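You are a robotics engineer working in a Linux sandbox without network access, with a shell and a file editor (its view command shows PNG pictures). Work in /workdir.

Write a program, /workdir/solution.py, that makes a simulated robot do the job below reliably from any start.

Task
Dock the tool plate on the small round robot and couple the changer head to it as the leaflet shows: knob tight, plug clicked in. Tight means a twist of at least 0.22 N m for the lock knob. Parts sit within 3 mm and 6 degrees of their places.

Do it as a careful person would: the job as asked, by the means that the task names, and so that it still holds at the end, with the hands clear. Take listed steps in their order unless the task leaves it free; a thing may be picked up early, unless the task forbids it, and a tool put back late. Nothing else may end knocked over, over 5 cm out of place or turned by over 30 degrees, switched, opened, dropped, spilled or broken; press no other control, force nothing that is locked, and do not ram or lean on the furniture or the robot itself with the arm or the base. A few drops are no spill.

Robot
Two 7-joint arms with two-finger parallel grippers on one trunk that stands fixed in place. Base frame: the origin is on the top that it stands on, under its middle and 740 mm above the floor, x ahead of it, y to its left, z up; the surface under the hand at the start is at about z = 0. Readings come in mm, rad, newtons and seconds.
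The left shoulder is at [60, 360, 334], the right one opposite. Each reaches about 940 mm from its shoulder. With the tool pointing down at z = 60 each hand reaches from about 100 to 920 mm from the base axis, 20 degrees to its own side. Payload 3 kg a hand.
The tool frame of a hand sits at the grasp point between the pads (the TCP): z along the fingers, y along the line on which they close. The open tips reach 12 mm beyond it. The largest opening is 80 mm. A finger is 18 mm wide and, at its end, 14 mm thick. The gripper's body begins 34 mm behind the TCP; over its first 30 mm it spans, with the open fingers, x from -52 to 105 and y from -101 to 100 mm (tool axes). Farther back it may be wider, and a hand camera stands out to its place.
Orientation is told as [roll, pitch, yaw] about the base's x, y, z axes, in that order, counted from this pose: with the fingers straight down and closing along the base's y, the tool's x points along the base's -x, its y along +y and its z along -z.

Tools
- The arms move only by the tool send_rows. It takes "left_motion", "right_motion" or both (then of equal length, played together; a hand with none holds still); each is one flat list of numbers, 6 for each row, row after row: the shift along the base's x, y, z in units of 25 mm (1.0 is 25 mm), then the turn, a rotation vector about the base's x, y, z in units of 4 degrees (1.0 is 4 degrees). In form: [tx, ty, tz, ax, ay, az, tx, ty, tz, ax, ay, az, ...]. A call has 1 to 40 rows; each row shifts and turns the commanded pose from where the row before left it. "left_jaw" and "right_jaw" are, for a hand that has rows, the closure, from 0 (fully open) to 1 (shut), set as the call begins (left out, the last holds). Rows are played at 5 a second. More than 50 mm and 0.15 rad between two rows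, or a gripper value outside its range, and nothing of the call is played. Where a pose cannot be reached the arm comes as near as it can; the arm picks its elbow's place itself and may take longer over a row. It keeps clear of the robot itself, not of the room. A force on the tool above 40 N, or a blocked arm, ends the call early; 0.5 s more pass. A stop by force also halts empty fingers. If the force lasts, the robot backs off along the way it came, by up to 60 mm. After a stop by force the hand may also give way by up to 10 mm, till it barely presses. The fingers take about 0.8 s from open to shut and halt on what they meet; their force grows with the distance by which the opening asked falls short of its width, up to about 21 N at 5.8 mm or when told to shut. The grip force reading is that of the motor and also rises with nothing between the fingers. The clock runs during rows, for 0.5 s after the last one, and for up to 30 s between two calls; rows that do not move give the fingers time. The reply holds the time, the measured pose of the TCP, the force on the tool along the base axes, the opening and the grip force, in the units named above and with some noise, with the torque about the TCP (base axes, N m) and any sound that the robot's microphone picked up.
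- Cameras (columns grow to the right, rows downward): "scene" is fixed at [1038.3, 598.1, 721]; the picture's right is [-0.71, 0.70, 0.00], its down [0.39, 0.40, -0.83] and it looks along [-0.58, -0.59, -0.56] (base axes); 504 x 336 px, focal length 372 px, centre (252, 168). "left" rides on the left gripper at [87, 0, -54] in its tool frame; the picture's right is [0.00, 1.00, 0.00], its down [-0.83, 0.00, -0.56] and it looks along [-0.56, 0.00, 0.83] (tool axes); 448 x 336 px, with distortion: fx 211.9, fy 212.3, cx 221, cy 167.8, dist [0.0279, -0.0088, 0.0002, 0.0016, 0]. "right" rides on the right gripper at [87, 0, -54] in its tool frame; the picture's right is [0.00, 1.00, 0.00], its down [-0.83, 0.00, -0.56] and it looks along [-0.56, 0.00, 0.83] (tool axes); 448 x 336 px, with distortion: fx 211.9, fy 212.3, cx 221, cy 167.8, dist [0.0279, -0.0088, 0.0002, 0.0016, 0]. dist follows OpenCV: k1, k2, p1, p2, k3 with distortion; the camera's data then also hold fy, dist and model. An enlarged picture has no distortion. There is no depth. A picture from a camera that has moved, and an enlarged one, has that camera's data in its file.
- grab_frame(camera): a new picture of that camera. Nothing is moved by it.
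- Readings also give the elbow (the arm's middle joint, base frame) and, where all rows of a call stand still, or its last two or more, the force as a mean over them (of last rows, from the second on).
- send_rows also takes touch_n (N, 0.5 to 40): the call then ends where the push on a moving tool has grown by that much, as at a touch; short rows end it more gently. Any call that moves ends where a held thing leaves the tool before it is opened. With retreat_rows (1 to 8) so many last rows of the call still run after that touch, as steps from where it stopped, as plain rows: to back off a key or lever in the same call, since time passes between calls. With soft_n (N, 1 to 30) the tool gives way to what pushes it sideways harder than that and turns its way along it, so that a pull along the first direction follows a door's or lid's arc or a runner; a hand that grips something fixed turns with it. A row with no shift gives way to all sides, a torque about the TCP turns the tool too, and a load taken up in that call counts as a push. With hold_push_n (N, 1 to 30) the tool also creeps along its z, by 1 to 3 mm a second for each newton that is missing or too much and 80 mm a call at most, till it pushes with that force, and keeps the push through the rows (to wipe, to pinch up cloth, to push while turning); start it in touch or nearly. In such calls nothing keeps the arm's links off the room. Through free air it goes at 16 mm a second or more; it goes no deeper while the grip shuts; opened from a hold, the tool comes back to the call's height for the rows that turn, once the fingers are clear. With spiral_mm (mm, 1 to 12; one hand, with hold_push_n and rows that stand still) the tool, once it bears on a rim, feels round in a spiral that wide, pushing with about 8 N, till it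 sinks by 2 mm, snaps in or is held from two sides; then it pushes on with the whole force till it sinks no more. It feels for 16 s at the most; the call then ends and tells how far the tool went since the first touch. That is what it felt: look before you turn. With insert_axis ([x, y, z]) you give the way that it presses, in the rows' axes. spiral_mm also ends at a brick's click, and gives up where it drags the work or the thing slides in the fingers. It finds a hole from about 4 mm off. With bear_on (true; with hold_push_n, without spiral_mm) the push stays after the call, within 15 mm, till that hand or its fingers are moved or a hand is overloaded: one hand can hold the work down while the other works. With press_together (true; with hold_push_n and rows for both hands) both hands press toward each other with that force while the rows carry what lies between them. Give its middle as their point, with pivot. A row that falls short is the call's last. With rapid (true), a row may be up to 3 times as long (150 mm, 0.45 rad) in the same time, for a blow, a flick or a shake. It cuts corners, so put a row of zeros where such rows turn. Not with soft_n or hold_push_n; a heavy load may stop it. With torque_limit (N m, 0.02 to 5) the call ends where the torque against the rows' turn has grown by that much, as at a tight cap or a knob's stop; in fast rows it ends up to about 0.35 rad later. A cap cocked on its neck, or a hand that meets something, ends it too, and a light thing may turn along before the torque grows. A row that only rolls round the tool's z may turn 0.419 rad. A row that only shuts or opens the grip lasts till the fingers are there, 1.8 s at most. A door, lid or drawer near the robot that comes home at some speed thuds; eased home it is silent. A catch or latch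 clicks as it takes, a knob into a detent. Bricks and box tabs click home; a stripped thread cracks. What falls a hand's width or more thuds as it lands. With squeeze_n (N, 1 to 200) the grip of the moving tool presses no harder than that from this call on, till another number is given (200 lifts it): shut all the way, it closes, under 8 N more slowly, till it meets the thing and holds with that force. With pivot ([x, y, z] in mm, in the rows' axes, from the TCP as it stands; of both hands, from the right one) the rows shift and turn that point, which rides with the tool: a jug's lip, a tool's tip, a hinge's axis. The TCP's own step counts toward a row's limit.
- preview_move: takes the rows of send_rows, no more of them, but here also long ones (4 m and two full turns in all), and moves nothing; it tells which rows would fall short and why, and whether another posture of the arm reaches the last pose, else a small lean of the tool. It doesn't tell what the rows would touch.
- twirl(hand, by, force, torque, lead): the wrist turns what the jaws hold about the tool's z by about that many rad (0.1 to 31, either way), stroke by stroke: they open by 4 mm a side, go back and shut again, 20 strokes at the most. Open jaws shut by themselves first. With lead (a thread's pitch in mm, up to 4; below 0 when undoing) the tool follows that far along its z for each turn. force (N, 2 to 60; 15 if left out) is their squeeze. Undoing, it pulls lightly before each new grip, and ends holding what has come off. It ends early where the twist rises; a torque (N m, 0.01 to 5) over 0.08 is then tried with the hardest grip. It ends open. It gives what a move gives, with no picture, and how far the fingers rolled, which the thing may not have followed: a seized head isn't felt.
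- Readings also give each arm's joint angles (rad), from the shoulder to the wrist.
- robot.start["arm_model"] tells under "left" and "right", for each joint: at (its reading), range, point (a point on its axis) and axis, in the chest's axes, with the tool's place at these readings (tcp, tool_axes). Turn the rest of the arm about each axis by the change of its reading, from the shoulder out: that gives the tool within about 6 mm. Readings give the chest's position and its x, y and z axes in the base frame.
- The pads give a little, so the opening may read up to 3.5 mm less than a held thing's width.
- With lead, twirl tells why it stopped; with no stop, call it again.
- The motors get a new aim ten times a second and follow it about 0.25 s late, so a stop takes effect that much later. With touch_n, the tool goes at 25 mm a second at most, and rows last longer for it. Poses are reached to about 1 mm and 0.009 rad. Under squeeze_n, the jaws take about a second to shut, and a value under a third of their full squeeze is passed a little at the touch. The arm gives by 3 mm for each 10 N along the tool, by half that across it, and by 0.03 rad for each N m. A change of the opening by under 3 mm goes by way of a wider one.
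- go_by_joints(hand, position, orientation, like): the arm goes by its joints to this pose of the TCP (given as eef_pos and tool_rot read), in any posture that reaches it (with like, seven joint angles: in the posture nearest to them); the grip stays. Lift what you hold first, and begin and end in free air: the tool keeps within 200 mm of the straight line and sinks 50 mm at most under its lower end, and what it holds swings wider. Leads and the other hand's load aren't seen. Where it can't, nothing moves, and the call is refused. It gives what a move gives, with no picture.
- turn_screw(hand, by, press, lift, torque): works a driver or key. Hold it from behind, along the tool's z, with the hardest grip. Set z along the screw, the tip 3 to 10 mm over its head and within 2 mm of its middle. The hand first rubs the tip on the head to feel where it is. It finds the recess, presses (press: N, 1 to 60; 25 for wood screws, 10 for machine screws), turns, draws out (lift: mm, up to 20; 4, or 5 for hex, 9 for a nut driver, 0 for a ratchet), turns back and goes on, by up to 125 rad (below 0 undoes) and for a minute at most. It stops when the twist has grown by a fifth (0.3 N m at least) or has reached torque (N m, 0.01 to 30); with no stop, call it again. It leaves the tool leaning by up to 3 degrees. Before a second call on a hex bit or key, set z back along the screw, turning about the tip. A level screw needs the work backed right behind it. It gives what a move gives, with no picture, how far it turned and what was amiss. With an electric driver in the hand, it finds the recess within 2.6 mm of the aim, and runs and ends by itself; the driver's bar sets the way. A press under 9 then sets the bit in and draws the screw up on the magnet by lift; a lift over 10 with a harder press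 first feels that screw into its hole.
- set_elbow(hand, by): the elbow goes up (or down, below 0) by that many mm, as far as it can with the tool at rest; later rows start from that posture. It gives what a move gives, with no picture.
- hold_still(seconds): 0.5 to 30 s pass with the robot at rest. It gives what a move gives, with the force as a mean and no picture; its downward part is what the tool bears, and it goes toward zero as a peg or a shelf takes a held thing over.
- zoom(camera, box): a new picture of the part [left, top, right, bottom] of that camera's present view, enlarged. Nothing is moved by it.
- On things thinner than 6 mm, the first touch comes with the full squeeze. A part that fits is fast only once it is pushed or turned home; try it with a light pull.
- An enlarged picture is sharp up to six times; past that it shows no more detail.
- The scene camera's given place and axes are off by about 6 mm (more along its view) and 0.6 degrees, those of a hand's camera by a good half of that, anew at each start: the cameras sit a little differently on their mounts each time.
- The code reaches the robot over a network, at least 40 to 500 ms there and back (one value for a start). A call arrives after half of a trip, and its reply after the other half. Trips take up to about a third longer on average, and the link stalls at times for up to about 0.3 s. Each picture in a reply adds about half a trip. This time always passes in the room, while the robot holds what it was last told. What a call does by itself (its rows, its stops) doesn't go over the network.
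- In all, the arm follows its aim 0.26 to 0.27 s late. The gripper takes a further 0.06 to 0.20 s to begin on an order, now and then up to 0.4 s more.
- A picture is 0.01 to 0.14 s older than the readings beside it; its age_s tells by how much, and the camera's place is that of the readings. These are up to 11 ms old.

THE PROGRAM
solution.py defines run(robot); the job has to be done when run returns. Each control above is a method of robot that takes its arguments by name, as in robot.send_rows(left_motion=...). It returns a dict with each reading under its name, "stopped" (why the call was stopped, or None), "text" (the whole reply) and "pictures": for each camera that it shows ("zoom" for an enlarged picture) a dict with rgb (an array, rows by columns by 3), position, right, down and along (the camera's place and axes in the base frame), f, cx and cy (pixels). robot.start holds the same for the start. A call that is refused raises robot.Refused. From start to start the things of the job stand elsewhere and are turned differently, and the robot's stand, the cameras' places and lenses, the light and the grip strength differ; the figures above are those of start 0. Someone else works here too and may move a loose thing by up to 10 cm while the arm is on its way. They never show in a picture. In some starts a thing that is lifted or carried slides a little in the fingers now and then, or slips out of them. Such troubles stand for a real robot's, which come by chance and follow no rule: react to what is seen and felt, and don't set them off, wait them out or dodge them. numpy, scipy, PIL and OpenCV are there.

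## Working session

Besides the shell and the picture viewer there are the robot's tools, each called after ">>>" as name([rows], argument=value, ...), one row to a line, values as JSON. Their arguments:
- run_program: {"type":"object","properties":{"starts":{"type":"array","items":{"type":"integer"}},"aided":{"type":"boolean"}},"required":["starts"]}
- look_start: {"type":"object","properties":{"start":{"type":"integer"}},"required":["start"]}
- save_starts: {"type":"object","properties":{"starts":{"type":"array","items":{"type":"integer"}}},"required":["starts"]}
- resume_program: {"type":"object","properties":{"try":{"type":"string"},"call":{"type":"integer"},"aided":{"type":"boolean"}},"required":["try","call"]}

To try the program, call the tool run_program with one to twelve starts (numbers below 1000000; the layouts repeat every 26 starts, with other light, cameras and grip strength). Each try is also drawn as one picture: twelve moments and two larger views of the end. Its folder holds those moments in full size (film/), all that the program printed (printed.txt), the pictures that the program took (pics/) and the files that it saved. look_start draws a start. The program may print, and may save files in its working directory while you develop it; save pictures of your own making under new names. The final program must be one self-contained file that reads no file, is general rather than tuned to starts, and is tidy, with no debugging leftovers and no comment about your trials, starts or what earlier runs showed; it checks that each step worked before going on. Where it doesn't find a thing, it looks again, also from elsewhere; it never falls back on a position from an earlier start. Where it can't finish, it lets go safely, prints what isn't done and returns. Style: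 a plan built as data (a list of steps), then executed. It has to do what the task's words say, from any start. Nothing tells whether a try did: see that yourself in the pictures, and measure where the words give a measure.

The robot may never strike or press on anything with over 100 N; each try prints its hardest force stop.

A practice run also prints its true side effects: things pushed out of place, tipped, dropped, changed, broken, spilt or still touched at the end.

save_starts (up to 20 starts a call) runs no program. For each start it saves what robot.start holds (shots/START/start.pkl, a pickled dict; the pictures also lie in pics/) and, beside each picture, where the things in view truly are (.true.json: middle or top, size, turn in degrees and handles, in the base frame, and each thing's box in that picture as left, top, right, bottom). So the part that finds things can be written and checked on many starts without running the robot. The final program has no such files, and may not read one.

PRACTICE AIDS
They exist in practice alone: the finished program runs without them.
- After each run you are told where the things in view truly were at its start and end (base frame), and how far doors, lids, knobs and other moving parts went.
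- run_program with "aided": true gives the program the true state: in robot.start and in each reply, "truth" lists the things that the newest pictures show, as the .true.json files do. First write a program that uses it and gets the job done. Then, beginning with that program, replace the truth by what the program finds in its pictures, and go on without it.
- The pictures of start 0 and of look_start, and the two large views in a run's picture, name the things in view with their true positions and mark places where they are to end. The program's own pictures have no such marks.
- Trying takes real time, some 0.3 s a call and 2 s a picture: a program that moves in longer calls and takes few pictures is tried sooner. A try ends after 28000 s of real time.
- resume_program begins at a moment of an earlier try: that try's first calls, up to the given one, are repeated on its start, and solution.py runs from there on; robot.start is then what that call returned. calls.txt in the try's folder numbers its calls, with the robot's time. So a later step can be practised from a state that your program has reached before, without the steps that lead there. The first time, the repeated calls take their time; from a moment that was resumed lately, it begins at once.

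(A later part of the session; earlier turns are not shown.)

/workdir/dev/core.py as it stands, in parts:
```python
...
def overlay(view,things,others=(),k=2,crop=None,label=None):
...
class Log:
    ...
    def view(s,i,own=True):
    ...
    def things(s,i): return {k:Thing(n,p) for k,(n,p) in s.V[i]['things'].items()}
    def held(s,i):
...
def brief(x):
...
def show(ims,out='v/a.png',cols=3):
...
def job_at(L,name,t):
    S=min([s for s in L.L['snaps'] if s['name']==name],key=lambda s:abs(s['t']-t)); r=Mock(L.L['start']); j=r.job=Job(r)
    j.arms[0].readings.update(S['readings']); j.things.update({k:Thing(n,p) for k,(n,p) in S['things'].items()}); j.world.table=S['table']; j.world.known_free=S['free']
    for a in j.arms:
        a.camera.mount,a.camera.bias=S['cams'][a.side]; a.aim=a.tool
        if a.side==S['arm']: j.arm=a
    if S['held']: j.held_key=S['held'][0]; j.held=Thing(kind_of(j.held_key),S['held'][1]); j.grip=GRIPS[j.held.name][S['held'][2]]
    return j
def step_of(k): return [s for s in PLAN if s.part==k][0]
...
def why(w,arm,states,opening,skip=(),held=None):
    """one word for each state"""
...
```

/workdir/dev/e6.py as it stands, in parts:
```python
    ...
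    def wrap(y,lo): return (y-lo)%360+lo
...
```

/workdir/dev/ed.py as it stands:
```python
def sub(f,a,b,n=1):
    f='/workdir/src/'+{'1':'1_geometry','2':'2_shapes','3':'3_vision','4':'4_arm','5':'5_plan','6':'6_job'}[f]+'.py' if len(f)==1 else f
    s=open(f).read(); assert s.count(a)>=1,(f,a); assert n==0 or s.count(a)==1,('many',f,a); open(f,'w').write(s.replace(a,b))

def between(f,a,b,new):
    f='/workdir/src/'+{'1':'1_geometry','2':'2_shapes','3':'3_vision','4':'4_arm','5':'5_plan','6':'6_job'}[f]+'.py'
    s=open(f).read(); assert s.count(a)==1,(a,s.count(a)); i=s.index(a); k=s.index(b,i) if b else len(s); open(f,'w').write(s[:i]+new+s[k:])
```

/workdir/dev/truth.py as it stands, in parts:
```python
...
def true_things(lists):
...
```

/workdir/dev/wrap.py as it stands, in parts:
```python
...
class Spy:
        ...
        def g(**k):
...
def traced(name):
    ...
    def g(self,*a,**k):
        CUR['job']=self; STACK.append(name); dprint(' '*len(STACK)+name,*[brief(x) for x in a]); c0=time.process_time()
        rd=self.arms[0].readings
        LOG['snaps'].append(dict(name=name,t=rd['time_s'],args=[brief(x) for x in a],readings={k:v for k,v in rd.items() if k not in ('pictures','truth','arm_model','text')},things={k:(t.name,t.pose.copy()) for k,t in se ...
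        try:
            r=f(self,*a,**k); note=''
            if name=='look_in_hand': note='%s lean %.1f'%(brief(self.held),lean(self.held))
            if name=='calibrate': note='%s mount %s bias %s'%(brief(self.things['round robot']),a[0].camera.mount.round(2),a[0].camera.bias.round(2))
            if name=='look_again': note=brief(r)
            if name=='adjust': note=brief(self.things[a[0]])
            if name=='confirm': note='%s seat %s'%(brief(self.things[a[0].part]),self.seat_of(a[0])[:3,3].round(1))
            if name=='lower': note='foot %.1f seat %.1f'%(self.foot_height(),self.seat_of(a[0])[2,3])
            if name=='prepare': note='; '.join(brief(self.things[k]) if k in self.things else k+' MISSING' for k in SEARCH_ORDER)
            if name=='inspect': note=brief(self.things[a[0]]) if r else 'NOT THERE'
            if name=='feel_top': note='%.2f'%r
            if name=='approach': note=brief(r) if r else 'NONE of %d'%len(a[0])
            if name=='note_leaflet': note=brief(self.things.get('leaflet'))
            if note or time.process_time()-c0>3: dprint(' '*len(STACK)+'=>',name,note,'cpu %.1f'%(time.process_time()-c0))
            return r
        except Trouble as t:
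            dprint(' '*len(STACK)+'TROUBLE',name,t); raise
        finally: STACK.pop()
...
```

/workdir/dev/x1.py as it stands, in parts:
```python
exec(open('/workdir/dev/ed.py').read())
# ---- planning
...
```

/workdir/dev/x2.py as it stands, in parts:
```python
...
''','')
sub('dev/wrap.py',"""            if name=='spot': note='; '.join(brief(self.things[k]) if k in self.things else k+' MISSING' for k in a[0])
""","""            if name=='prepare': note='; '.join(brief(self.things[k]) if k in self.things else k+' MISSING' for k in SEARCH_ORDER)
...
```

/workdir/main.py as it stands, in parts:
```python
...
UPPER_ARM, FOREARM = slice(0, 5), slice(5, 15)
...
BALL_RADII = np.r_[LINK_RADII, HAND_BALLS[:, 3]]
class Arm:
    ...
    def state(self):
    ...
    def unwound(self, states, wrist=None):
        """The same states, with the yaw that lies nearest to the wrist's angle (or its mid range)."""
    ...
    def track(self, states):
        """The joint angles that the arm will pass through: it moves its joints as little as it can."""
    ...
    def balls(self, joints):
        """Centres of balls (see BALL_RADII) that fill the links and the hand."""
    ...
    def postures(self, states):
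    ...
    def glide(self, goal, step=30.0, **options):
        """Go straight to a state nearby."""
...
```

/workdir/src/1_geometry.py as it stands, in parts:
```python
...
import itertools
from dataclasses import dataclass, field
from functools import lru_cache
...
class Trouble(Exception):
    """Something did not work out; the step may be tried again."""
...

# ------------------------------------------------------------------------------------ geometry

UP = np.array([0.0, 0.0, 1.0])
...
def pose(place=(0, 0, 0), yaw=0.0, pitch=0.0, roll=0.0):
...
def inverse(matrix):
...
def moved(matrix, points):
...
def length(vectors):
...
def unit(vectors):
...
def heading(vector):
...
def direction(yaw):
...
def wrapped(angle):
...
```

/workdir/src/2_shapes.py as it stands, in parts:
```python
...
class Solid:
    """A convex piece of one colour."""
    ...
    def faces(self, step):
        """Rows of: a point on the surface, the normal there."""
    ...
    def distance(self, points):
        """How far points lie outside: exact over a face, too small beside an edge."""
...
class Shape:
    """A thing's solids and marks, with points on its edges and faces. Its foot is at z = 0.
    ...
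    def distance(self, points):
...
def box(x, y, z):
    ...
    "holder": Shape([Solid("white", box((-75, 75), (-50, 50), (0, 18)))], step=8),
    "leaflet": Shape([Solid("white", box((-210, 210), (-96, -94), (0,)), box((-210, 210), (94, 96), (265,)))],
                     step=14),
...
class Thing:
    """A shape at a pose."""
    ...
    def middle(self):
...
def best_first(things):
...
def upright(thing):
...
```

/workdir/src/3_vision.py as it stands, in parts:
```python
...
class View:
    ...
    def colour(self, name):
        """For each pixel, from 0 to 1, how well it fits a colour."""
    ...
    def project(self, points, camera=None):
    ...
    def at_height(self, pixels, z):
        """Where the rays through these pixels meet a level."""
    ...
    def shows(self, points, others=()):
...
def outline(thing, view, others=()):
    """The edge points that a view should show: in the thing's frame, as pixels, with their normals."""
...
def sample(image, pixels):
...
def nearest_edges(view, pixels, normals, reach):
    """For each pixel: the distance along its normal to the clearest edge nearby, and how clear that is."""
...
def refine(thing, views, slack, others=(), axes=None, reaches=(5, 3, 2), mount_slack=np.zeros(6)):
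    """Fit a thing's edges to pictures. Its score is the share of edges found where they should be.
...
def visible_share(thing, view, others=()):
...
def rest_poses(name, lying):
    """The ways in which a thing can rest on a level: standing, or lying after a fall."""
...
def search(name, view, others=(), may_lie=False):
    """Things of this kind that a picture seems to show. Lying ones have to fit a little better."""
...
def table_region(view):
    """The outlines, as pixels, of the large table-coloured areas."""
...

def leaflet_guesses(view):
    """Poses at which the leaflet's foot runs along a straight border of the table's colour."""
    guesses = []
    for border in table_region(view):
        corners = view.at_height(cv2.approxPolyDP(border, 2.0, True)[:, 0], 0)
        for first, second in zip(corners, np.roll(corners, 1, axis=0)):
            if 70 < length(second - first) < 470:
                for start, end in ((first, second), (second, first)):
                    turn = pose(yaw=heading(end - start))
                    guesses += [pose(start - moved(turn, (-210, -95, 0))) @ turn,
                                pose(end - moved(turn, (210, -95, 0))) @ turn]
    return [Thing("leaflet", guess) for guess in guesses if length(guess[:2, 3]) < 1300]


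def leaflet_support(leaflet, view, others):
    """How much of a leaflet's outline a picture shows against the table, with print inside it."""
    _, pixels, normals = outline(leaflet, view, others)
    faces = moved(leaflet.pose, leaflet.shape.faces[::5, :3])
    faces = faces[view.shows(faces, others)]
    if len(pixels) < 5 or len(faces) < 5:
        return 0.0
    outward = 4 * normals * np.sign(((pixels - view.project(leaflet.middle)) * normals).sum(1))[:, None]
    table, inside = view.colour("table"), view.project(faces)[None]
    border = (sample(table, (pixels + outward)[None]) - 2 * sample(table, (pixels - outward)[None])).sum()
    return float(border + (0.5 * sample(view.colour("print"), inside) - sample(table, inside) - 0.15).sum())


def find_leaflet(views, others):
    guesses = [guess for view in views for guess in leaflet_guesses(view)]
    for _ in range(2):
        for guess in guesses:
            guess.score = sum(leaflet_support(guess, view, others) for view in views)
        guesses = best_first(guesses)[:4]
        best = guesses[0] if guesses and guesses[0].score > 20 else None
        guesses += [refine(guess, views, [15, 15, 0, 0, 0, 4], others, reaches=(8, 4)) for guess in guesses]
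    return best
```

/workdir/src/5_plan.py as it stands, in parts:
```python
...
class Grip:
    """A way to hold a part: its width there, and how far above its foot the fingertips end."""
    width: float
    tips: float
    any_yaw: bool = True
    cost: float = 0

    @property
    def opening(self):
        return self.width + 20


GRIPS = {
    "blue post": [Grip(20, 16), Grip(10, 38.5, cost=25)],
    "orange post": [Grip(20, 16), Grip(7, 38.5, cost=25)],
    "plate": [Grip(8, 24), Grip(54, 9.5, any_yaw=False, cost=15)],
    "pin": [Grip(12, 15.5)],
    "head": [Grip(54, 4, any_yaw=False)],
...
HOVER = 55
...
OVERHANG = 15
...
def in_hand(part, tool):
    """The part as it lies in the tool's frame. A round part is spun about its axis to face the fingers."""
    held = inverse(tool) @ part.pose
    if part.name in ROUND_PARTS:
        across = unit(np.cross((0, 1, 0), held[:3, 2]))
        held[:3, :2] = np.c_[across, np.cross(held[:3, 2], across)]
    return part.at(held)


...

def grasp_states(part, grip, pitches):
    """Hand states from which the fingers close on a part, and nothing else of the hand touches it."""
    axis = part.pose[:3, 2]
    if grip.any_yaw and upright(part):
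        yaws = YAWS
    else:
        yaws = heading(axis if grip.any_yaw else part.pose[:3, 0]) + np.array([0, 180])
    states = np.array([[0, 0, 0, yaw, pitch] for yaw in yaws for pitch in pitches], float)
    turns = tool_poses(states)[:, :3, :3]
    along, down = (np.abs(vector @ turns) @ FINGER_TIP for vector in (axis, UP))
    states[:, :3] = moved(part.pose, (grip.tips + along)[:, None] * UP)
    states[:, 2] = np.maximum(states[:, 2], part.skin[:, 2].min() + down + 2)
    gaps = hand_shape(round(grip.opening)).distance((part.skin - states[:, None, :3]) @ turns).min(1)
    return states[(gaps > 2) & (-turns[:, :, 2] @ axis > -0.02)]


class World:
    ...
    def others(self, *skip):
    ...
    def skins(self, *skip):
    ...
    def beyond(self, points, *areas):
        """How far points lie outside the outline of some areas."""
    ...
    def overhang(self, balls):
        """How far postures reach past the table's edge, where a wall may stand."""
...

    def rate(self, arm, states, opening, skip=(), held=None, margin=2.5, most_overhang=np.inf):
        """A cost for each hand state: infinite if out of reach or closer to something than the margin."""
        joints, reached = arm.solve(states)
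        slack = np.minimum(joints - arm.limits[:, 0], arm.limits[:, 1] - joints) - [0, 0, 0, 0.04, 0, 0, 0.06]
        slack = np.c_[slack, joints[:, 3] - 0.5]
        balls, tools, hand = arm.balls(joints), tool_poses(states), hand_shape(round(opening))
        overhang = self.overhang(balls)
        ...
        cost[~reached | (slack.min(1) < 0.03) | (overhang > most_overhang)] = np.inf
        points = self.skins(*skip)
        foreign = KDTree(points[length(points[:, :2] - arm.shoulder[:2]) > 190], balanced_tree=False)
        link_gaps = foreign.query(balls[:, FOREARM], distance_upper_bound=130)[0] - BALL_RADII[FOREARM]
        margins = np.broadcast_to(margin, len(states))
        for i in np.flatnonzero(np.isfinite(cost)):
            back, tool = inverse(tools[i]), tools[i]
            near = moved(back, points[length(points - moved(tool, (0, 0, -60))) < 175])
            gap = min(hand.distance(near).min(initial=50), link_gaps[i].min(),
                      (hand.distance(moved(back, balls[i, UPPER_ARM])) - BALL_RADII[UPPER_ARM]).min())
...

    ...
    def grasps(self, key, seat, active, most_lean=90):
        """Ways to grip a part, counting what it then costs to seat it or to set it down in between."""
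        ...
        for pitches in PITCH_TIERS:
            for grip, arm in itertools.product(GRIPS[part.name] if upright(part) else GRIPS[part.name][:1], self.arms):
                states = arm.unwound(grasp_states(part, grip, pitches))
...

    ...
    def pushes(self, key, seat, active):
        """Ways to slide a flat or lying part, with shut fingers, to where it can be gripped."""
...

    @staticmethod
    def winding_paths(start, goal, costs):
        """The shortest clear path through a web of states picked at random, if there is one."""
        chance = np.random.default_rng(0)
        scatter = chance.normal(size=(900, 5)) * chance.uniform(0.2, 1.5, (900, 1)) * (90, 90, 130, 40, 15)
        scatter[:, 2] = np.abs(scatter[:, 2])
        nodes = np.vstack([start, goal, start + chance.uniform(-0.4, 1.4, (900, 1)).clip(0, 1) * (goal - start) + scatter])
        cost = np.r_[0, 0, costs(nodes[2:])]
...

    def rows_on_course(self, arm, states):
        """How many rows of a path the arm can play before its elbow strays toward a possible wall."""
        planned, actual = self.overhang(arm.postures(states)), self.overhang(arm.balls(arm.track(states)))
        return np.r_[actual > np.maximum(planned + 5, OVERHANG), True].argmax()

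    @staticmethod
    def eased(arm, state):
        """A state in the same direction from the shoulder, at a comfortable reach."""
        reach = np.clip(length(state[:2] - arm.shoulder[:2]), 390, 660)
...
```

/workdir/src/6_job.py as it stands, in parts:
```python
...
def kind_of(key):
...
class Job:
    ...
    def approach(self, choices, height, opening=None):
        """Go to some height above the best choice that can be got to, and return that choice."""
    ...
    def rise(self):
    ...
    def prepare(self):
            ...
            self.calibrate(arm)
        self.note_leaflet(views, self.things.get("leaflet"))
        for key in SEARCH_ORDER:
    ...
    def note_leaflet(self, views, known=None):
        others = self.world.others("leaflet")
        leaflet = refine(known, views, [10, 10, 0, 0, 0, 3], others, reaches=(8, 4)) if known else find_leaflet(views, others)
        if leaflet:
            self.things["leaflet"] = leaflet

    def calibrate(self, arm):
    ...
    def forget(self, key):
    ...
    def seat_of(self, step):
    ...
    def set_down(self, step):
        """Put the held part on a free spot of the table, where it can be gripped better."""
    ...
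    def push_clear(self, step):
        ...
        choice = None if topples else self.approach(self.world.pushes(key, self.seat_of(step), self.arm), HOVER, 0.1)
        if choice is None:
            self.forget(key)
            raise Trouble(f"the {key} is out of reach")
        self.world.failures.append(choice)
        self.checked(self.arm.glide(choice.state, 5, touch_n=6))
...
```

```bash
cd /workdir && cat > dev/a29.py <<'EOF'
exec(open('/workdir/dev/core.py').read())
import os
D=[]
for run in sorted(os.listdir('runs')):
  if run[:3] in ('013','014'):
    L=Log(run); n=[i for i,V in enumerate(L.V) if 'calibrate' in V['tag']][0]
    tr=true_things([V['truth'] for V in L.V[:12]][::-1]).get('leaflet')
    if tr is None: continue
    S=[s for s in L.L['snaps'] if s['name']=='set_in'][0]
    views=[L.view(i,False) for i in range(n)]
    for c in ('left','right'): L.cams[c].mount,L.cams[c].bias=S['cams'][c][0],np.zeros(3)
    D.append((run,tr,views,S['things']['round robot'][1]))
pickle.dump(D,open('/tmp/leaf.pkl','wb')) if False else None
for run,tr,views,rr in D: print(run[9:],round(wrapped(heading(rr[:3,3]-tr.pose[:3,3])-heading(-tr.pose[:3,1]))),round(length(rr[:2,3]-tr.pose[:2,3])),end=' | ')
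print()
def fitscore(y1,z1,y0=-95,w=210):
    sh=Shape([Solid("white", box((-w, w), (y0-1, y0+1), (0,)), box((-w, w), (y1-1, y1+1), (z1,)))],step=14)
    tot=0
    for run,tr,views,rr in D[::2]:
        th=Thing('leaflet',tr.pose,sh)
        for v in views[1:]:
            _,px,nm=outline(th,v)
            if len(px)>4:
                s,wt=nearest_edges(v,px,nm,4); tot+=(wt*np.exp(-.5*(s/1.5)**2)).sum()
    return tot
for y1 in (40,55,70,85,95):
    print(y1,[round(fitscore(y1,z1)) for z1 in (240,255,265,280)])
EOF
python3 dev/a29.py
```

```text
1 34 359 | 10 48 362 | 11 33 352 | 13 51 395 | 14 48 441 | 15 38 309 | 16 33 360 | 2 55 459 | 4 40 326 | 6 61 458 | 7 28 339 | 9 25 317 | 26 40 451 | 29 31 389 | 30 40 326 | 31 33 321 | 33 28 339 | 34 44 365 | 36 48 362 | 38 73 457 | 40 47 441 | 43 28 337 | 44 30 280 | 45 24 346 | 
40 [2103, 1894, 1783, 1596]
55 [1522, 1651, 1999, 1803]
70 [1422, 1468, 1447, 1593]
85 [1338, 1342, 1361, 1418]
95 [1340, 1298, 1316, 1359]
```

```bash
cd /workdir && cat >> dev/a29.py <<'EOF'
print()
for y1 in (36,42,46,50,54):
    print(y1,[round(fitscore(y1,z1)) for z1 in (245,255,260,265,270)])
for y0 in (-99,-97,-95,-93): print(y0,[round(fitscore(47,265,y0,w)) for w in (206,208,210,212)])
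EOF
sed -i 's/^for y1 in (40,55,70,85,95):/for y1 in ():/' dev/a29.py; python3 dev/a29.py | tail -10
```

```text
36 [1971, 1825, 1772, 1714, 1651]
42 [2042, 1920, 1870, 1802, 1770]
46 [1893, 1941, 1932, 1803, 1902]
50 [1649, 1886, 1922, 1912, 1880]
54 [1547, 1688, 1765, 2030, 1852]
-99 [819, 1036, 1381, 1266]
-97 [906, 1145, 1553, 1409]
-95 [1181, 1430, 1808, 1661]
-93 [1242, 1470, 1798, 1644]
```

```bash
cd /workdir && python3 - <<'EOF'
s=open('dev/a29.py').read()
s=s[:s.index('for y1 in ():')]
open('dev/a29.py','w').write(s+'''
for y0 in (-96,-95,-94,-93): print(y0,[round(fitscore(y1,265,y0)) for y1 in (53,55,56,57,58,60)])
sh=Shape([Solid("white", box((-210, 210), (-95, -93), (0,)), box((-210, 210), (55, 57), (265,)))],step=14)
run,tr,views,rr=[d for d in D if d[0]=='014_start40'][0]
th=Thing('leaflet',tr.pose,sh); ims=[overlay(views[i],[th],k=1) for i in (0,2,6)]
run,tr,views,rr=[d for d in D if d[0]=='014_start38'][0]
th=Thing('leaflet',tr.pose,sh); ims+=[overlay(v,[th],k=1) for v in views if visible_share(th,v)>0.1][:3]
show(ims)
''')
EOF
python3 dev/a29.py | tail -4
```

```text
-96 [1916, 1899, 1839, 1689, 1641, 1556]
-95 [2030, 1999, 1935, 1866, 1733, 1650]
-94 [2048, 2008, 1944, 1875, 1806, 1667]
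-93 [1972, 1930, 1867, 1796, 1731, 1594]
```

View /workdir/v/a.png

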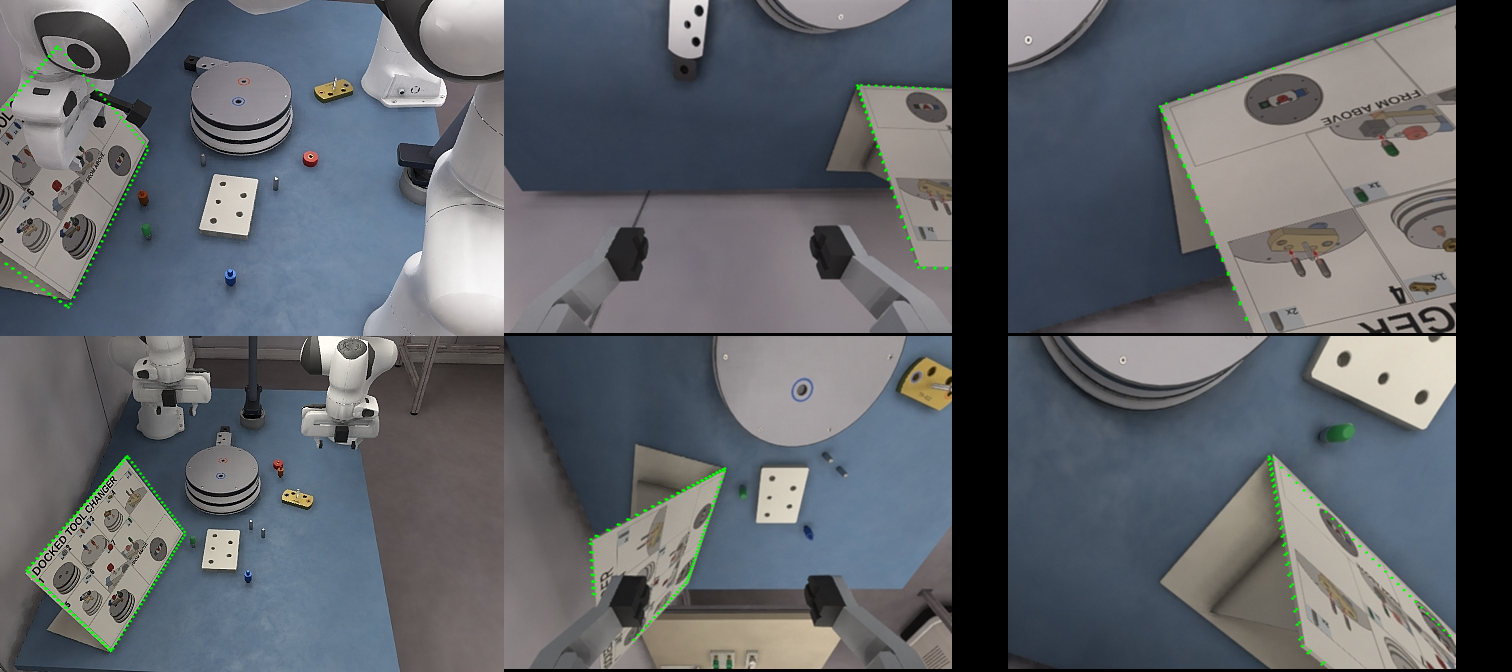

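```bash
cd /workdir && python3 - <<'EOF'
exec(open('/workdir/dev/ed.py').read())
between('2','    "leaflet": Shape(','    "mast"','''    "leaflet": Shape([Solid("white", box((-210, 210), (-95, -93), (0,)), box((-210, 210), (52, 54), (265,)))], step=14,
                     bulk=[Solid("", box((-208, 208), (-90, 96), (0,)), box((-208, 208), (54,), (260,)))]),
''')
between('3','def leaflet_guesses','# ------' if False else '','''def leaflet_guesses(view):
    """Poses at which the leaflet's foot runs along a straight border of the table's colour."""
    guesses = []
    for border in table_region(view):
        corners = view.at_height(cv2.approxPolyDP(border, 2.0, True)[:, 0], 0)
        for first, second in zip(corners, np.roll(corners, 1, axis=0)):
            if 70 < length(second - first) < 470:
                for start, end in ((first, second), (second, first)):
                    turn = pose(yaw=heading(end - start))
                    guesses += [pose(start - moved(turn, (-210, -95, 0))) @ turn,
                                pose(end - moved(turn, (210, -95, 0))) @ turn]
    return [Thing("leaflet", guess) for guess in guesses if length(guess[:2, 3]) < 1300]


def leaflet_support(leaflet, view, others):
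    """How much of a leaflet's outline a picture shows against the table, with print inside it."""
    board = moved(leaflet.pose, leaflet.shape.faces[::5, :3])
    inside = view.project(board[view.shows(board, [leaflet, *others])])[None]
    _, pixels, normals = outline(leaflet, view, others) if inside.size > 8 else (None, [], None)
    if len(pixels) < 5:
        return 0.0
    outward = 4 * normals * np.sign(((pixels - view.project(board.mean(0))) * normals).sum(1))[:, None]
    table = view.colour("table")
    border = (sample(table, (pixels + outward)[None]) - 2 * sample(table, (pixels - outward)[None])).sum()
    return float(border + (sample(view.colour("print"), inside) - sample(table, inside) - 0.2).sum())


def find_leaflet(views, work, others):
    """The leaflet, which faces the work, if the pictures show it."""
    guesses = [guess for view in views for guess in leaflet_guesses(view)]
    guesses = [guess for guess in guesses if moved(inverse(guess.pose), work)[1] < 0]
    for _ in range(2):
        for guess in guesses:
            guess.score = sum(leaflet_support(guess, view, others) for view in views)
        guesses = best_first(guesses)[:4]
        best = guesses[0] if guesses and guesses[0].score > 20 else None
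        guesses += [refine(guess, views, [15, 15, 0, 0, 0, 4], others, reaches=(8, 4)) for guess in guesses]
    return best


''')
sub('6','''        others = self.world.others("leaflet")
        leaflet = refine(known, views, [10, 10, 0, 0, 0, 3], others, reaches=(8, 4)) if known else find_leaflet(views, others)
        if leaflet:
            self.things["leaflet"] = leaflet
''','''        others = self.world.others("leaflet")
        leaflet = known or find_leaflet(views, self.centre, others)
        if leaflet:
            self.things["leaflet"] = refine(leaflet, views, [10, 10, 0, 0, 0, 3], others, reaches=(6, 3))
''')
EOF
cat > dev/a30.py <<'EOF'
exec(open('/workdir/dev/core.py').read())
import os
runs=[r for r in sorted(os.listdir('runs')) if r[:3] in sys.argv[2:]][int(sys.argv[1])::2]
for run in runs:
    L=Log(run); n=[i for i,V in enumerate(L.V) if 'calibrate' in V['tag']][0]
    tr=true_things([V['truth'] for V in L.V[:12]][::-1]).get('leaflet')
    S=[s for s in L.L['snaps'] if s['name']=='note_leaflet'][0]; j=job_at(L,'note_leaflet',S['t']); others=j.world.others('leaflet')
    views=[L.view(i,False) for i in range(n)]
    t0=time.time(); lf=find_leaflet(views,j.centre,others); dt=time.time()-t0
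    if lf is None: print(run,'NONE'); continue
    def err(x):
        d=inverse(tr.pose)@x.pose; return '%5.1f %5.1f %5.1f'%(d[0,3],d[1,3],heading(d[:2,0]))
    G=[g for v in views for g in leaflet_guesses(v)]; G=[g for g in G if length(g.middle-tr.middle)>100 and moved(inverse(g.pose),j.centre)[1]<0]
    wrong=max(sum(leaflet_support(g,v,others) for v in views) for g in G)
    l1=refine(lf,views,[10,10,0,0,0,3],others,reaches=(6,3))
    S=[s for s in L.L['snaps'] if s['name']=='set_in'][0]
    for c in ('left','right'): L.cams[c].mount=S['cams'][c][0]
    l2=refine(l1,views[3:],[10,10,0,0,0,3],others,reaches=(6,3))
    l3=refine(l1,views[1:],[10,10,0,0,0,3],others,reaches=(6,3))
    print(run,'s%.0f wrong%.0f %.0fs |'%(lf.score,wrong,dt),err(l1),'|',err(l2),'|',err(l3),flush=True)
EOF
export OMP_NUM_THREADS=1; (python3 dev/a30.py 0 013 014 > /tmp/o0 &  python3 dev/a30.py 1 013 014 > /tmp/o1; wait); cat /tmp/o0 /tmp/o1
```

```text
013_start1 s353 wrong144 12s |  -1.5   1.2   0.0 |  -1.3   0.9   0.1 |  -1.5   0.7   0.1
013_start11 s377 wrong187 11s |  -1.0   2.3   0.2 |   1.0   0.4  -0.8 |  -1.3  -0.6  -0.2
013_start14 s366 wrong114 16s |  -2.4   0.4   0.3 |   0.1  -1.7   0.5 |   0.2   0.1   0.1
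013_start16 s384 wrong120 16s |   1.2   0.4   1.2 |   0.4   0.8   0.7 |   0.2   0.5   0.9
013_start4 s412 wrong141 14s |  -4.0   2.1   0.6 |  -2.1  -1.0   0.5 |  -1.7  -1.0   0.5
013_start7 s243 wrong109 15s |   5.9   3.9  -1.0 |   1.6  -0.2   0.0 |   1.2  -0.1   0.0
014_start26 s351 wrong180 16s |  -2.1   1.3   0.2 |   1.1   3.0  -0.6 |  -0.4   1.5  -0.4
014_start30 s440 wrong116 16s |  -3.0  -2.4   0.3 |  -2.5  -1.3   0.6 |  -2.3  -1.1   0.5
014_start33 s288 wrong130 15s |  -3.3  -3.3  -0.2 |   0.6  -0.3   0.3 |   0.6  -0.4   0.2
014_start36 s421 wrong201 11s |  -0.1   0.2  -0.3 |   0.0   0.8  -0.3 |   0.2   0.6  -0.5
014_start40 s312 wrong105 12s |  -0.7  -2.7   0.3 |  -0.2   0.6  -0.1 |   0.0   0.3  -0.1
014_start44 s357 wrong240 12s |  -2.1  -1.6  -0.4 |  -0.3  -0.2  -0.1 |  -0.5  -0.3   0.0
013_start10 s440 wrong90 14s |   2.2  -1.4  -0.4 |   0.4  -0.4  -0.4 |   0.2  -0.5  -0.4
013_start13 s342 wrong96 15s |   0.3  -0.7  -0.2 |   1.1  -0.6  -0.0 |   1.0  -0.6   0.1
013_start15 s439 wrong97 17s |   3.0  -3.5  -0.3 |   1.5  -2.9   0.3 |   1.4  -2.7   0.2
013_start2 s355 wrong161 13s |   1.5  -0.8  -0.1 |   0.1  -0.2  -0.3 |  -0.8   0.1   0.1
013_start6 s292 wrong131 13s |  -9.0  -5.4   0.2 |  -8.9  -1.7  -0.4 |  -8.3  -1.7  -0.4
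013_start9 s308 wrong171 15s |   1.5  -6.7   0.5 |  -0.0  -3.2   1.1 |   0.4  -0.8   0.5
014_start29 s374 wrong95 15s |  -5.5  -3.3   0.3 |  -7.4   2.7   0.1 |  -6.0   2.6   0.2
014_start31 s313 wrong135 14s |   3.0  -3.8   0.5 |   0.4  -2.1   0.8 |   0.3  -2.1   0.8
014_start34 s385 wrong99 16s |  -2.3  -2.0   0.3 |  -0.3  -0.5  -0.1 |  -0.2  -0.5  -0.0
014_start38 s407 wrong193 15s |  -7.5   2.6   0.1 | -10.0  -1.0   0.9 |  -0.8   0.9  -0.3
014_start43 s395 wrong145 13s |  -2.9  -2.7   0.3 |  -0.4  -1.7   0.3 |  -0.4  -1.5   0.2
014_start45 s404 wrong158 14s |   6.2   4.8  -0.8 |   1.1   0.4  -0.7 |   0.9   0.8  -0.5
```

```bash
cd /workdir && python3 - <<'EOF'
exec(open('/workdir/dev/ed.py').read())
sub('6','self.note_leaflet(views, self.things.get("leaflet"))','self.note_leaflet(overviews[1:] + views, self.things.get("leaflet"))')
sub('5','''    """A way to hold a part: its width there, and how far above its foot the fingertips end."""
    width: float
    tips: float
    any_yaw: bool = True
    cost: float = 0
''','''    """A way to hold a part: its width there, and how far above its foot the fingertips end."""
    width: float
    tips: float
    any_yaw: bool = True
    endwise: bool = False
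    cost: float = 0
''')
sub('5','''        across = unit(np.cross((0, 1, 0), held[:3, 2]))
''','''        across = unit(np.cross((0, 1, 0) if abs(held[1, 2]) < 0.7 else UP, held[:3, 2]))
''')
sub('5','''def grasp_states(part''','''def grips_on(part):
    """A lying part can also be taken by its two ends, to be moved to where there is more room."""
    span = part.shape.size[2]
    return GRIPS[part.name] if upright(part) else [GRIPS[part.name][0], Grip(span - 1, span / 2, endwise=True, cost=20)]


def grasp_states(part''')
sub('5','np.array([0, 180])\n    states','np.array([0, 180]) + 90 * grip.endwise\n    states')
sub('5','itertools.product(GRIPS[part.name] if upright(part) else GRIPS[part.name][:1], self.arms)','itertools.product(grips_on(part), self.arms)')
sub('5','''    def rate(self, arm''','''    @staticmethod
    def link_gaps(arm, balls, points):
        """For each posture, how far the forearm stays from points other than those of its own base."""
        foreign = KDTree(points[length(points[:, :2] - arm.shoulder[:2]) > 190], balanced_tree=False)
        return (foreign.query(balls[:, FOREARM], distance_upper_bound=130)[0] - BALL_RADII[FOREARM]).min(1)

    def rate(self, arm''')
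sub('5','''        foreign = KDTree(points[length(points[:, :2] - arm.shoulder[:2]) > 190], balanced_tree=False)
        link_gaps = foreign.query(balls[:, FOREARM], distance_upper_bound=130)[0] - BALL_RADII[FOREARM]
        margins = np.broadcast_to(margin, len(states))
''','''        link_gaps, margins = self.link_gaps(arm, balls, points), np.broadcast_to(margin, len(states))
''')
sub('5','link_gaps[i].min(),','link_gaps[i],')
between('5','    def rows_on_course','    @staticmethod\n    def eased','''    def rows_on_course(self, arm, states):
        """How many rows of a path the arm can play before its elbow strays toward a thing or a possible wall."""
        planned, actual, points = arm.postures(states), arm.balls(arm.track(states)), self.skins()
        astray = self.overhang(actual) > np.maximum(self.overhang(planned) + 5, OVERHANG)
        astray |= self.link_gaps(arm, actual, points) < np.minimum(self.link_gaps(arm, planned, points) - 5, 15)
        return np.r_[astray, True].argmax()

''')
sub('6','''        if choice is None:
            self.forget(key)
            raise Trouble(f"the {key} is out of reach")''','''        if choice is None:
            self.mirages.append(part.middle)
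            self.forget(key)
            raise Trouble(f"the {key} is out of reach")''')
sub('dev/wrap.py','GRIPS[self.held.name].index(self.grip))','dict(self.grip.__dict__))')
sub('dev/core.py',"j.grip=GRIPS[j.held.name][S['held'][2]]","j.grip=Grip(**S['held'][2]) if isinstance(S['held'][2],dict) else GRIPS[j.held.name][S['held'][2]]")
EOF
cat > dev/a31.py <<'EOF'
exec(open('/workdir/dev/core.py').read())
L=Log('014_start43'); S=[s for s in L.L['snaps'] if s['name']=='push_clear']; j=job_at(L,'push_clear',S[0]['t']); w=j.world
tr=true_things([V['truth'] for V in L.V[:12]][::-1])['leaflet']; j.things['leaflet']=tr
key='plug'; part=j.things[key]; print(brief(part),part.pose[:3,2].round(2),brief(j.things['leaflet']),j.centre)
t0=time.time(); G=j.grasps(step_of(key),w); print(time.time()-t0,[(round(c.cost),c.arm.side,c.state.round().tolist(),c.grip.width) for c in G[:4]])
for arm in j.arms:
  for grip in grips_on(part):
    st=arm.unwound(grasp_states(part,grip,range(-30,51,10)))
    print(arm.side,grip.width,[(int(s[3]),int(s[4])) for s in st]); print('   ',why(w,arm,st,grip.opening,[key]))
if G:
    c=j.approach(G,HOVER); j.arm.glide(c.state); j.held,j.held_key,j.grip=in_hand(part,j.arm.tool),key,c.grip
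    j.arm.readings[j.arm.side+'_gripper_width']=c.grip.width; j.rise(); j.look_in_hand=lambda:None
    t0=time.time(); j.set_down(step_of(key)); print(time.time()-t0,brief(j.things[key]))
EOF
python3 dev/a31.py
```

```text
plug@[564.3, -231.1, 9.0] y72.3 t90.0 s0.00 [0.3  0.95 0.  ] leaflet@[597.0, -383.0, 0.0] y178.0 t0.0 s0.00 [449.73412505 -79.76292148   0.        ]
0.6209993362426758 []
left 18 [(72, 0), (72, 10), (72, 20), (72, 30), (72, 40), (72, 50), (-107, -30), (-107, -20), (-107, -10), (-107, 0)]
    reach hand-round robot-29 link-head-30 hand-round robot-32 hand-round robot-32 hand-round robot-32 hand-round robot-32 link-head-30 hand-round robot-29 hand-round robot-30
left 42.2 [(-197, -30), (-197, -20), (-197, -10), (-197, 0), (-197, 10), (-197, 20), (-197, 30), (-197, 40), (-197, 50), (-17, -30), (-17, -20), (-17, -10), (-17, 0), (-17, 10), (-17, 20), (-17, 30), (-17, 40), (-17, 50)]
    reach reach link-knob-9 link-knob-1 hand-round robot-11 link-head-34 link-pin-59 link-head-54 link-head-54 link-pin-59 link-head-34 hand-round robot-11 hand-round robot-6 link-knob-9 reach reach reach reach
right 18 [(72, 0), (72, 10), (72, 20), (72, 30), (72, 40), (72, 50), (-107, -30), (-107, -20), (-107, -10), (-107, 0)]
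    hand-round robot-30 hand-round robot-29 hand-round robot-29 hand-round robot-32 hand-round robot-32 hand-round robot-32 reach reach reach reach
right 42.2 [(162, -30), (162, -20), (162, -10), (162, 0), (162, 10), (162, 20), (162, 30), (162, 40), (162, 50), (-17, -30), (-17, -20), (-17, -10), (-17, 0), (-17, 10), (-17, 20), (-17, 30), (-17, 40), (-17, 50)]
    hand-leaflet-4 hand-leaflet-1 hand-leaflet-0 hand-round robot2 hand-round robot-11 hand-round robot-25 hand-round robot-31 hand-round robot-32 link-round robot-39 reach hand-round robot-25 hand-round robot-11 hand-round robot-6 hand-round robot-7 hand-round robot-4 hand-leaflet-4 hand-leaflet-6 hand-leaflet-12
```

```bash
cd /workdir && python3 - <<'EOF'
exec(open('/workdir/dev/ed.py').read())
sub('1','from dataclasses import dataclass, field','from dataclasses import dataclass, field, replace')
sub('5','''    """A way to hold a part: its width there, and how far above its foot the fingertips end."""
    width: float
    tips: float
    any_yaw: bool = True
    endwise: bool = False
''','''    """A way to hold a part: its width there, and how far above its foot the fingertips end.

    A grip that is askew to a lying part serves only to move it to where there is more room.
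    """
    width: float
    tips: float
    any_yaw: bool = True
    skew: float = 0
''')
between('5','def grips_on','def grasp_states','''def grips_on(part):
    if upright(part):
        return GRIPS[part.name]
    skews = (90, 15, -15, 30, -30, 45, -45, 60, -60, 75, -75)
    widths = [np.ptp(part.shape.corners @ pose(roll=skew)[:3, 1]) for skew in skews]
    return [GRIPS[part.name][0], *(Grip(width, part.shape.middle[2], skew=skew, cost=20) for width, skew in zip(widths, skews))]


''')
sub('5','+ 90 * grip.endwise','+ grip.skew')
sub('5','''    states[:, :3] = moved(part.pose, (grip.tips + along)[:, None] * UP)''','''    states[:, :3] = moved(part.pose, (grip.tips + along * (not grip.skew))[:, None] * UP)''')
EOF
cat > dev/m6.py <<'EOF'
exec(open('/workdir/dev/core.py').read())
import os
rng=np.random.default_rng(int(sys.argv[1])); N=int(sys.argv[2]); res=[]
runs=[r for r in sorted(os.listdir('runs')) if r[:3] in ('013','014')]
for run in runs[int(sys.argv[1])%2::2]:
    L=Log(run); tr=true_things([V['truth'] for V in L.V[:12]][::-1]).get('leaflet')
    for it in range(N):
        key=rng.choice(['blue post','orange post','pin 1','pin 2','plug'])
        S=[s for s in L.L['snaps'] if s['name']=='line_up' and s['args'][0]==key]
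        if not S: continue
        j=job_at(L,'line_up',S[0]['t']); w=j.world; j.things['leaflet']=tr
        if key not in j.things: continue
        p0=j.things[key].middle*(1,1,0)
        for k in range(100):
            if rng.random()<.5: p=j.centre+direction(rng.uniform(0,360))*rng.uniform(135,210); kind='drum'
            else: p=p0+(j.centre-p0)*rng.uniform(0,.5)+rng.normal(size=3)*(35,35,0); kind='way'
            rest=rest_poses(kind_of(key),True)[rng.integers(30)]; part=Thing(kind_of(key),pose(p)@rest)
            if min(o.distance(part.skin).min() for o in w.others(key))>1 and w.beyond(part.skin,w.table).max()<-10: break
        j.things[key]=part; t0=time.time(); G=j.grasps(step_of(key),w); dt=time.time()-t0
        r='none' if not G else 'skew' if G[0].grip.skew else 'direct' if G[0].direct else 'square'
        if not G and w.pushes(key,j.seat_of(step_of(key)),j.arm): r='push'
        res.append((kind,r,dt))
        if r in('none','push'): print(run,key,r,kind,p.round()[:2],'gap',{o.name:round(o.distance(part.skin).min()) for o in w.others(key) if o.distance(part.skin).min()<90},'axis-tan',round(wrapped(2*(heading(part.pose[:3,2])-heading(p-j.centre)-90))/2),flush=True)
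from collections import Counter
print(Counter((k,r) for k,r,_ in res),'time',np.percentile([d for *_,d in res],[50,90,100]).round(1))
EOF
export OMP_NUM_THREADS=1; (python3 dev/m6.py 0 8 > /tmp/o0 2>&1 &  python3 dev/m6.py 1 8 > /tmp/o1 2>&1; wait); cat /tmp/o0 /tmp/o1
```

```text
Still running in the background as job /tmp/bash_jobs.1000/46005f134de1 (pid 6090).
```

```bash
cat /tmp/o0 /tmp/o1 | cut -c1-170
```

```text
013_start1 plug push drum [ 313. -241.] gap {'round robot': 16, 'leaflet': 57} axis-tan -67
013_start1 blue post none drum [ 257. -149.] gap {'round robot': 4, 'head': 50} axis-tan 40
013_start1 pin 2 none drum [ 444. -225.] gap {'round robot': 25, 'leaflet': 23} axis-tan 79
013_start11 blue post push drum [ 239. -186.] gap {'round robot': 20, 'pin': 29} axis-tan -77
013_start14 blue post none drum [541. -40.] gap {'round robot': 8, 'leaflet': 70, 'holder': 83, 'pin': 58} axis-tan -27
013_start14 blue post none drum [ 340. -277.] gap {'round robot': 8, 'plate': 70} axis-tan -25
013_start16 plug push way [558.  16.] gap {'round robot': 15, 'holder': 33} axis-tan -85
013_start4 orange post none way [ 215. -155.] gap {'round robot': 3, 'knob': 58} axis-tan -63
013_start4 plug none drum [ 570. -245.] gap {'round robot': 46, 'leaflet': 2} axis-tan -29
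013_start7 orange post none drum [181.  -3.] gap {'round robot': 6, 'holder': 23, 'blue post': 88} axis-tan -75
013_start7 blue post none drum [418.  59.] gap {'round robot': 33, 'leaflet': 21, 'orange post': 3} axis-tan 16
014_start26 orange post push drum [473. 106.] gap {'round robot': 25} axis-tan -87
014_start30 pin 2 push drum [275. -61.] gap {'round robot': 13, 'holder': 54} axis-tan 71
014_start33 pin 2 push drum [ 277. -261.] gap {'round robot': 25} axis-tan 80
014_start36 orange post none way [751. -48.] gap {'round robot': 18, 'holder': 39} axis-tan 6
014_start36 orange post none drum [441.  -9.] gap {'round robot': 4, 'plate': 57} axis-tan -66
014_start36 blue post push drum [563. 106.] gap {'round robot': 21, 'pin': 68} axis-tan 61
014_start40 pin 2 none drum [ 530. -268.] gap {'round robot': 12, 'head': 30} axis-tan -28
014_start40 pin 2 none drum [567. -70.] gap {'round robot': 1, 'leaflet': 61} axis-tan 84
014_start44 pin 2 none drum [448. -48.] gap {'round robot': 6, 'leaflet': 72, 'holder': 40} axis-tan 72
014_start44 orange post push drum [ 217. -120.] gap {'round robot': 11, 'knob': 81} axis-tan 68
014_start44 pin 2 none drum [440. -59.] gap {'round robot': 21, 'leaflet': 51, 'holder': 50} axis-tan -1
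014_start44 blue post none way [524. -52.] gap {'round robot': 36, 'leaflet': 5} axis-tan -64
Counter({('drum', 'skew'): 17, ('way', 'skew'): 16, ('way', 'direct'): 13, ('drum', 'none'): 12, ('drum', 'direct'): 9, ('drum', 'push'): 7, ('way', 'square'): 6, ('drum'
013_start10 pin 1 none way [ 858. -123.] gap {'leaflet': 89, 'holder': 10} axis-tan 39
013_start10 orange post none drum [783. -72.] gap {'round robot': 10, 'holder': 11, 'blue post': 89} axis-tan 75
013_start13 orange post none way [537.  24.] gap {'round robot': 7, 'holder': 53} axis-tan -55
013_start13 pin 2 push way [ 623. -147.] gap {'round robot': 72, 'holder': 12} axis-tan 71
013_start13 blue post none way [553. -33.] gap {'round robot': 7, 'holder': 37, 'orange post': 60, 'pin': 70} axis-tan -35
013_start2 pin 1 none drum [481. 146.] gap {'round robot': 41, 'holder': 14, 'plug': 57, 'pin': 8} axis-tan -81
013_start6 pin 2 none way [ 463. -221.] gap {'round robot': 13, 'leaflet': 85} axis-tan 24
013_start6 pin 2 none way [ 493. -212.] gap {'round robot': 20, 'leaflet': 64, 'holder': 80} axis-tan 25
013_start9 plug none drum [ 211. -155.] gap {'round robot': 12} axis-tan -60
013_start9 pin 1 none drum [ 553. -160.] gap {'round robot': 48, 'leaflet': 12} axis-tan 13
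013_start9 blue post none drum [516. -25.] gap {'round robot': 17, 'leaflet': 33} axis-tan -11
014_start31 pin 1 push drum [ 583. -120.] gap {'round robot': 25, 'holder': 13, 'plug': 89, 'pin': 90} axis-tan -78
014_start31 pin 2 none drum [565. -94.] gap {'round robot': 12, 'holder': 28} axis-tan -49
014_start31 pin 2 none drum [527.   1.] gap {'round robot': 8, 'holder': 60} axis-tan -27
014_start34 pin 2 none way [555. -95.] gap {'round robot': 1, 'holder': 40, 'blue post': 88} axis-tan 60
014_start34 pin 2 none drum [ 370. -241.] gap {'round robot': 30, 'leaflet': 33} axis-tan 11
014_start38 pin 2 none drum [481.  56.] gap {'round robot': 3} axis-tan -53
014_start38 plug none way [ 525. -162.] gap {'round robot': 19, 'leaflet': 43, 'holder': 36} axis-tan -45
014_start43 blue post none way [603.  41.] gap {'round robot': 29, 'holder': 37, 'plug': 81, 'pin': 48} axis-tan -56
014_start45 plug none drum [ 335. -282.] gap {'round robot': 3} axis-tan -48
014_start45 pin 1 none drum [570. -46.] gap {'round robot': 19, 'leaflet': 58, 'holder': 83} axis-tan 53
Counter({('drum', 'skew'): 20, ('way', 'skew'): 18, ('drum', 'direct'): 12, ('drum', 'none'): 11, ('way', 'direct'): 10, ('way', 'square'): 9, ('way', 'none'): 8, ('drum'
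```

```bash
cd /workdir && cat > dev/a32.py <<'EOF'
exec(open('/workdir/dev/core.py').read())
import os,re
for run in sorted(os.listdir('runs')):
  if run[:3] in sys.argv[1:] and os.path.exists('runs/%s/dev.txt'%run):
    lines=open('runs/%s/dev.txt'%run).read().split('\n'); last=None; seen=set()
    for n,l in enumerate(lines):
        if 'send_' in l: last=l
        m=re.search(r'TROUBLE (\w+) the (.*) has left the fingers',l)
        if m and l[:6] not in seen:
            seen.add(l[:6]); pos=re.search(r'\} (\[[^\]]*\])',last).group(1)
            nxt=[x for x in lines[n:] if '=> inspect' in x and '@' in x][:1]
            rr=[x for x in lines if '=> calibrate' in x][0]; c=np.array(eval(re.search(r'@(\[[^\]]*\])',rr).group(1)))
            p=np.array(eval(pos)); s=''
            if nxt:
                q=np.array(eval(re.search(r'@(\[[^\]]*\])',nxt[0]).group(1))); s='-> r%.0f z%.0f moved %.0f tilt %s'%(length((q-c)[:2]),q[2],length((q-p)[:2]),re.search(r' t([\d.]+)',nxt[0]).group(1))
            print(run[:3],run[9:],m.group(2),'r%.0f z%.0f'%(length((p-c)[:2]),p[2]),s)
EOF
python3 dev/a32.py 009 010 011 012 013 014
```

```text
013 1 plate r241 z90 -> r243 z0 moved 3 tilt 0.0
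013 11 pin 1 r155 z241 -> r190 z6 moved 36 tilt 90.0
013 11 head r242 z70 -> r240 z0 moved 2 tilt 0.0
013 16 head r169 z216 -> r225 z0 moved 58 tilt 0.0
013 2 plate r255 z92 -> r253 z0 moved 2 tilt 0.0
013 2 plate r350 z91 -> r334 z0 moved 18 tilt 0.0
013 2 pin 1 r410 z82 -> r413 z6 moved 3 tilt 90.0
013 7 blue post r38 z150 -> r40 z110 moved 8 tilt 90.0
014 30 head r284 z243 -> r308 z-0 moved 25 tilt 0.0
014 31 head r289 z241 -> r342 z0 moved 56 tilt 0.0
014 36 plate r284 z92 -> r285 z-0 moved 1 tilt 0.0
014 40 blue post r334 z169 -> r437 z10 moved 109 tilt 90.0
014 43 plug r158 z234 -> r190 z9 moved 143 tilt 90.0
014 44 plate r201 z240 -> r265 z-0 moved 82 tilt 0.0
```

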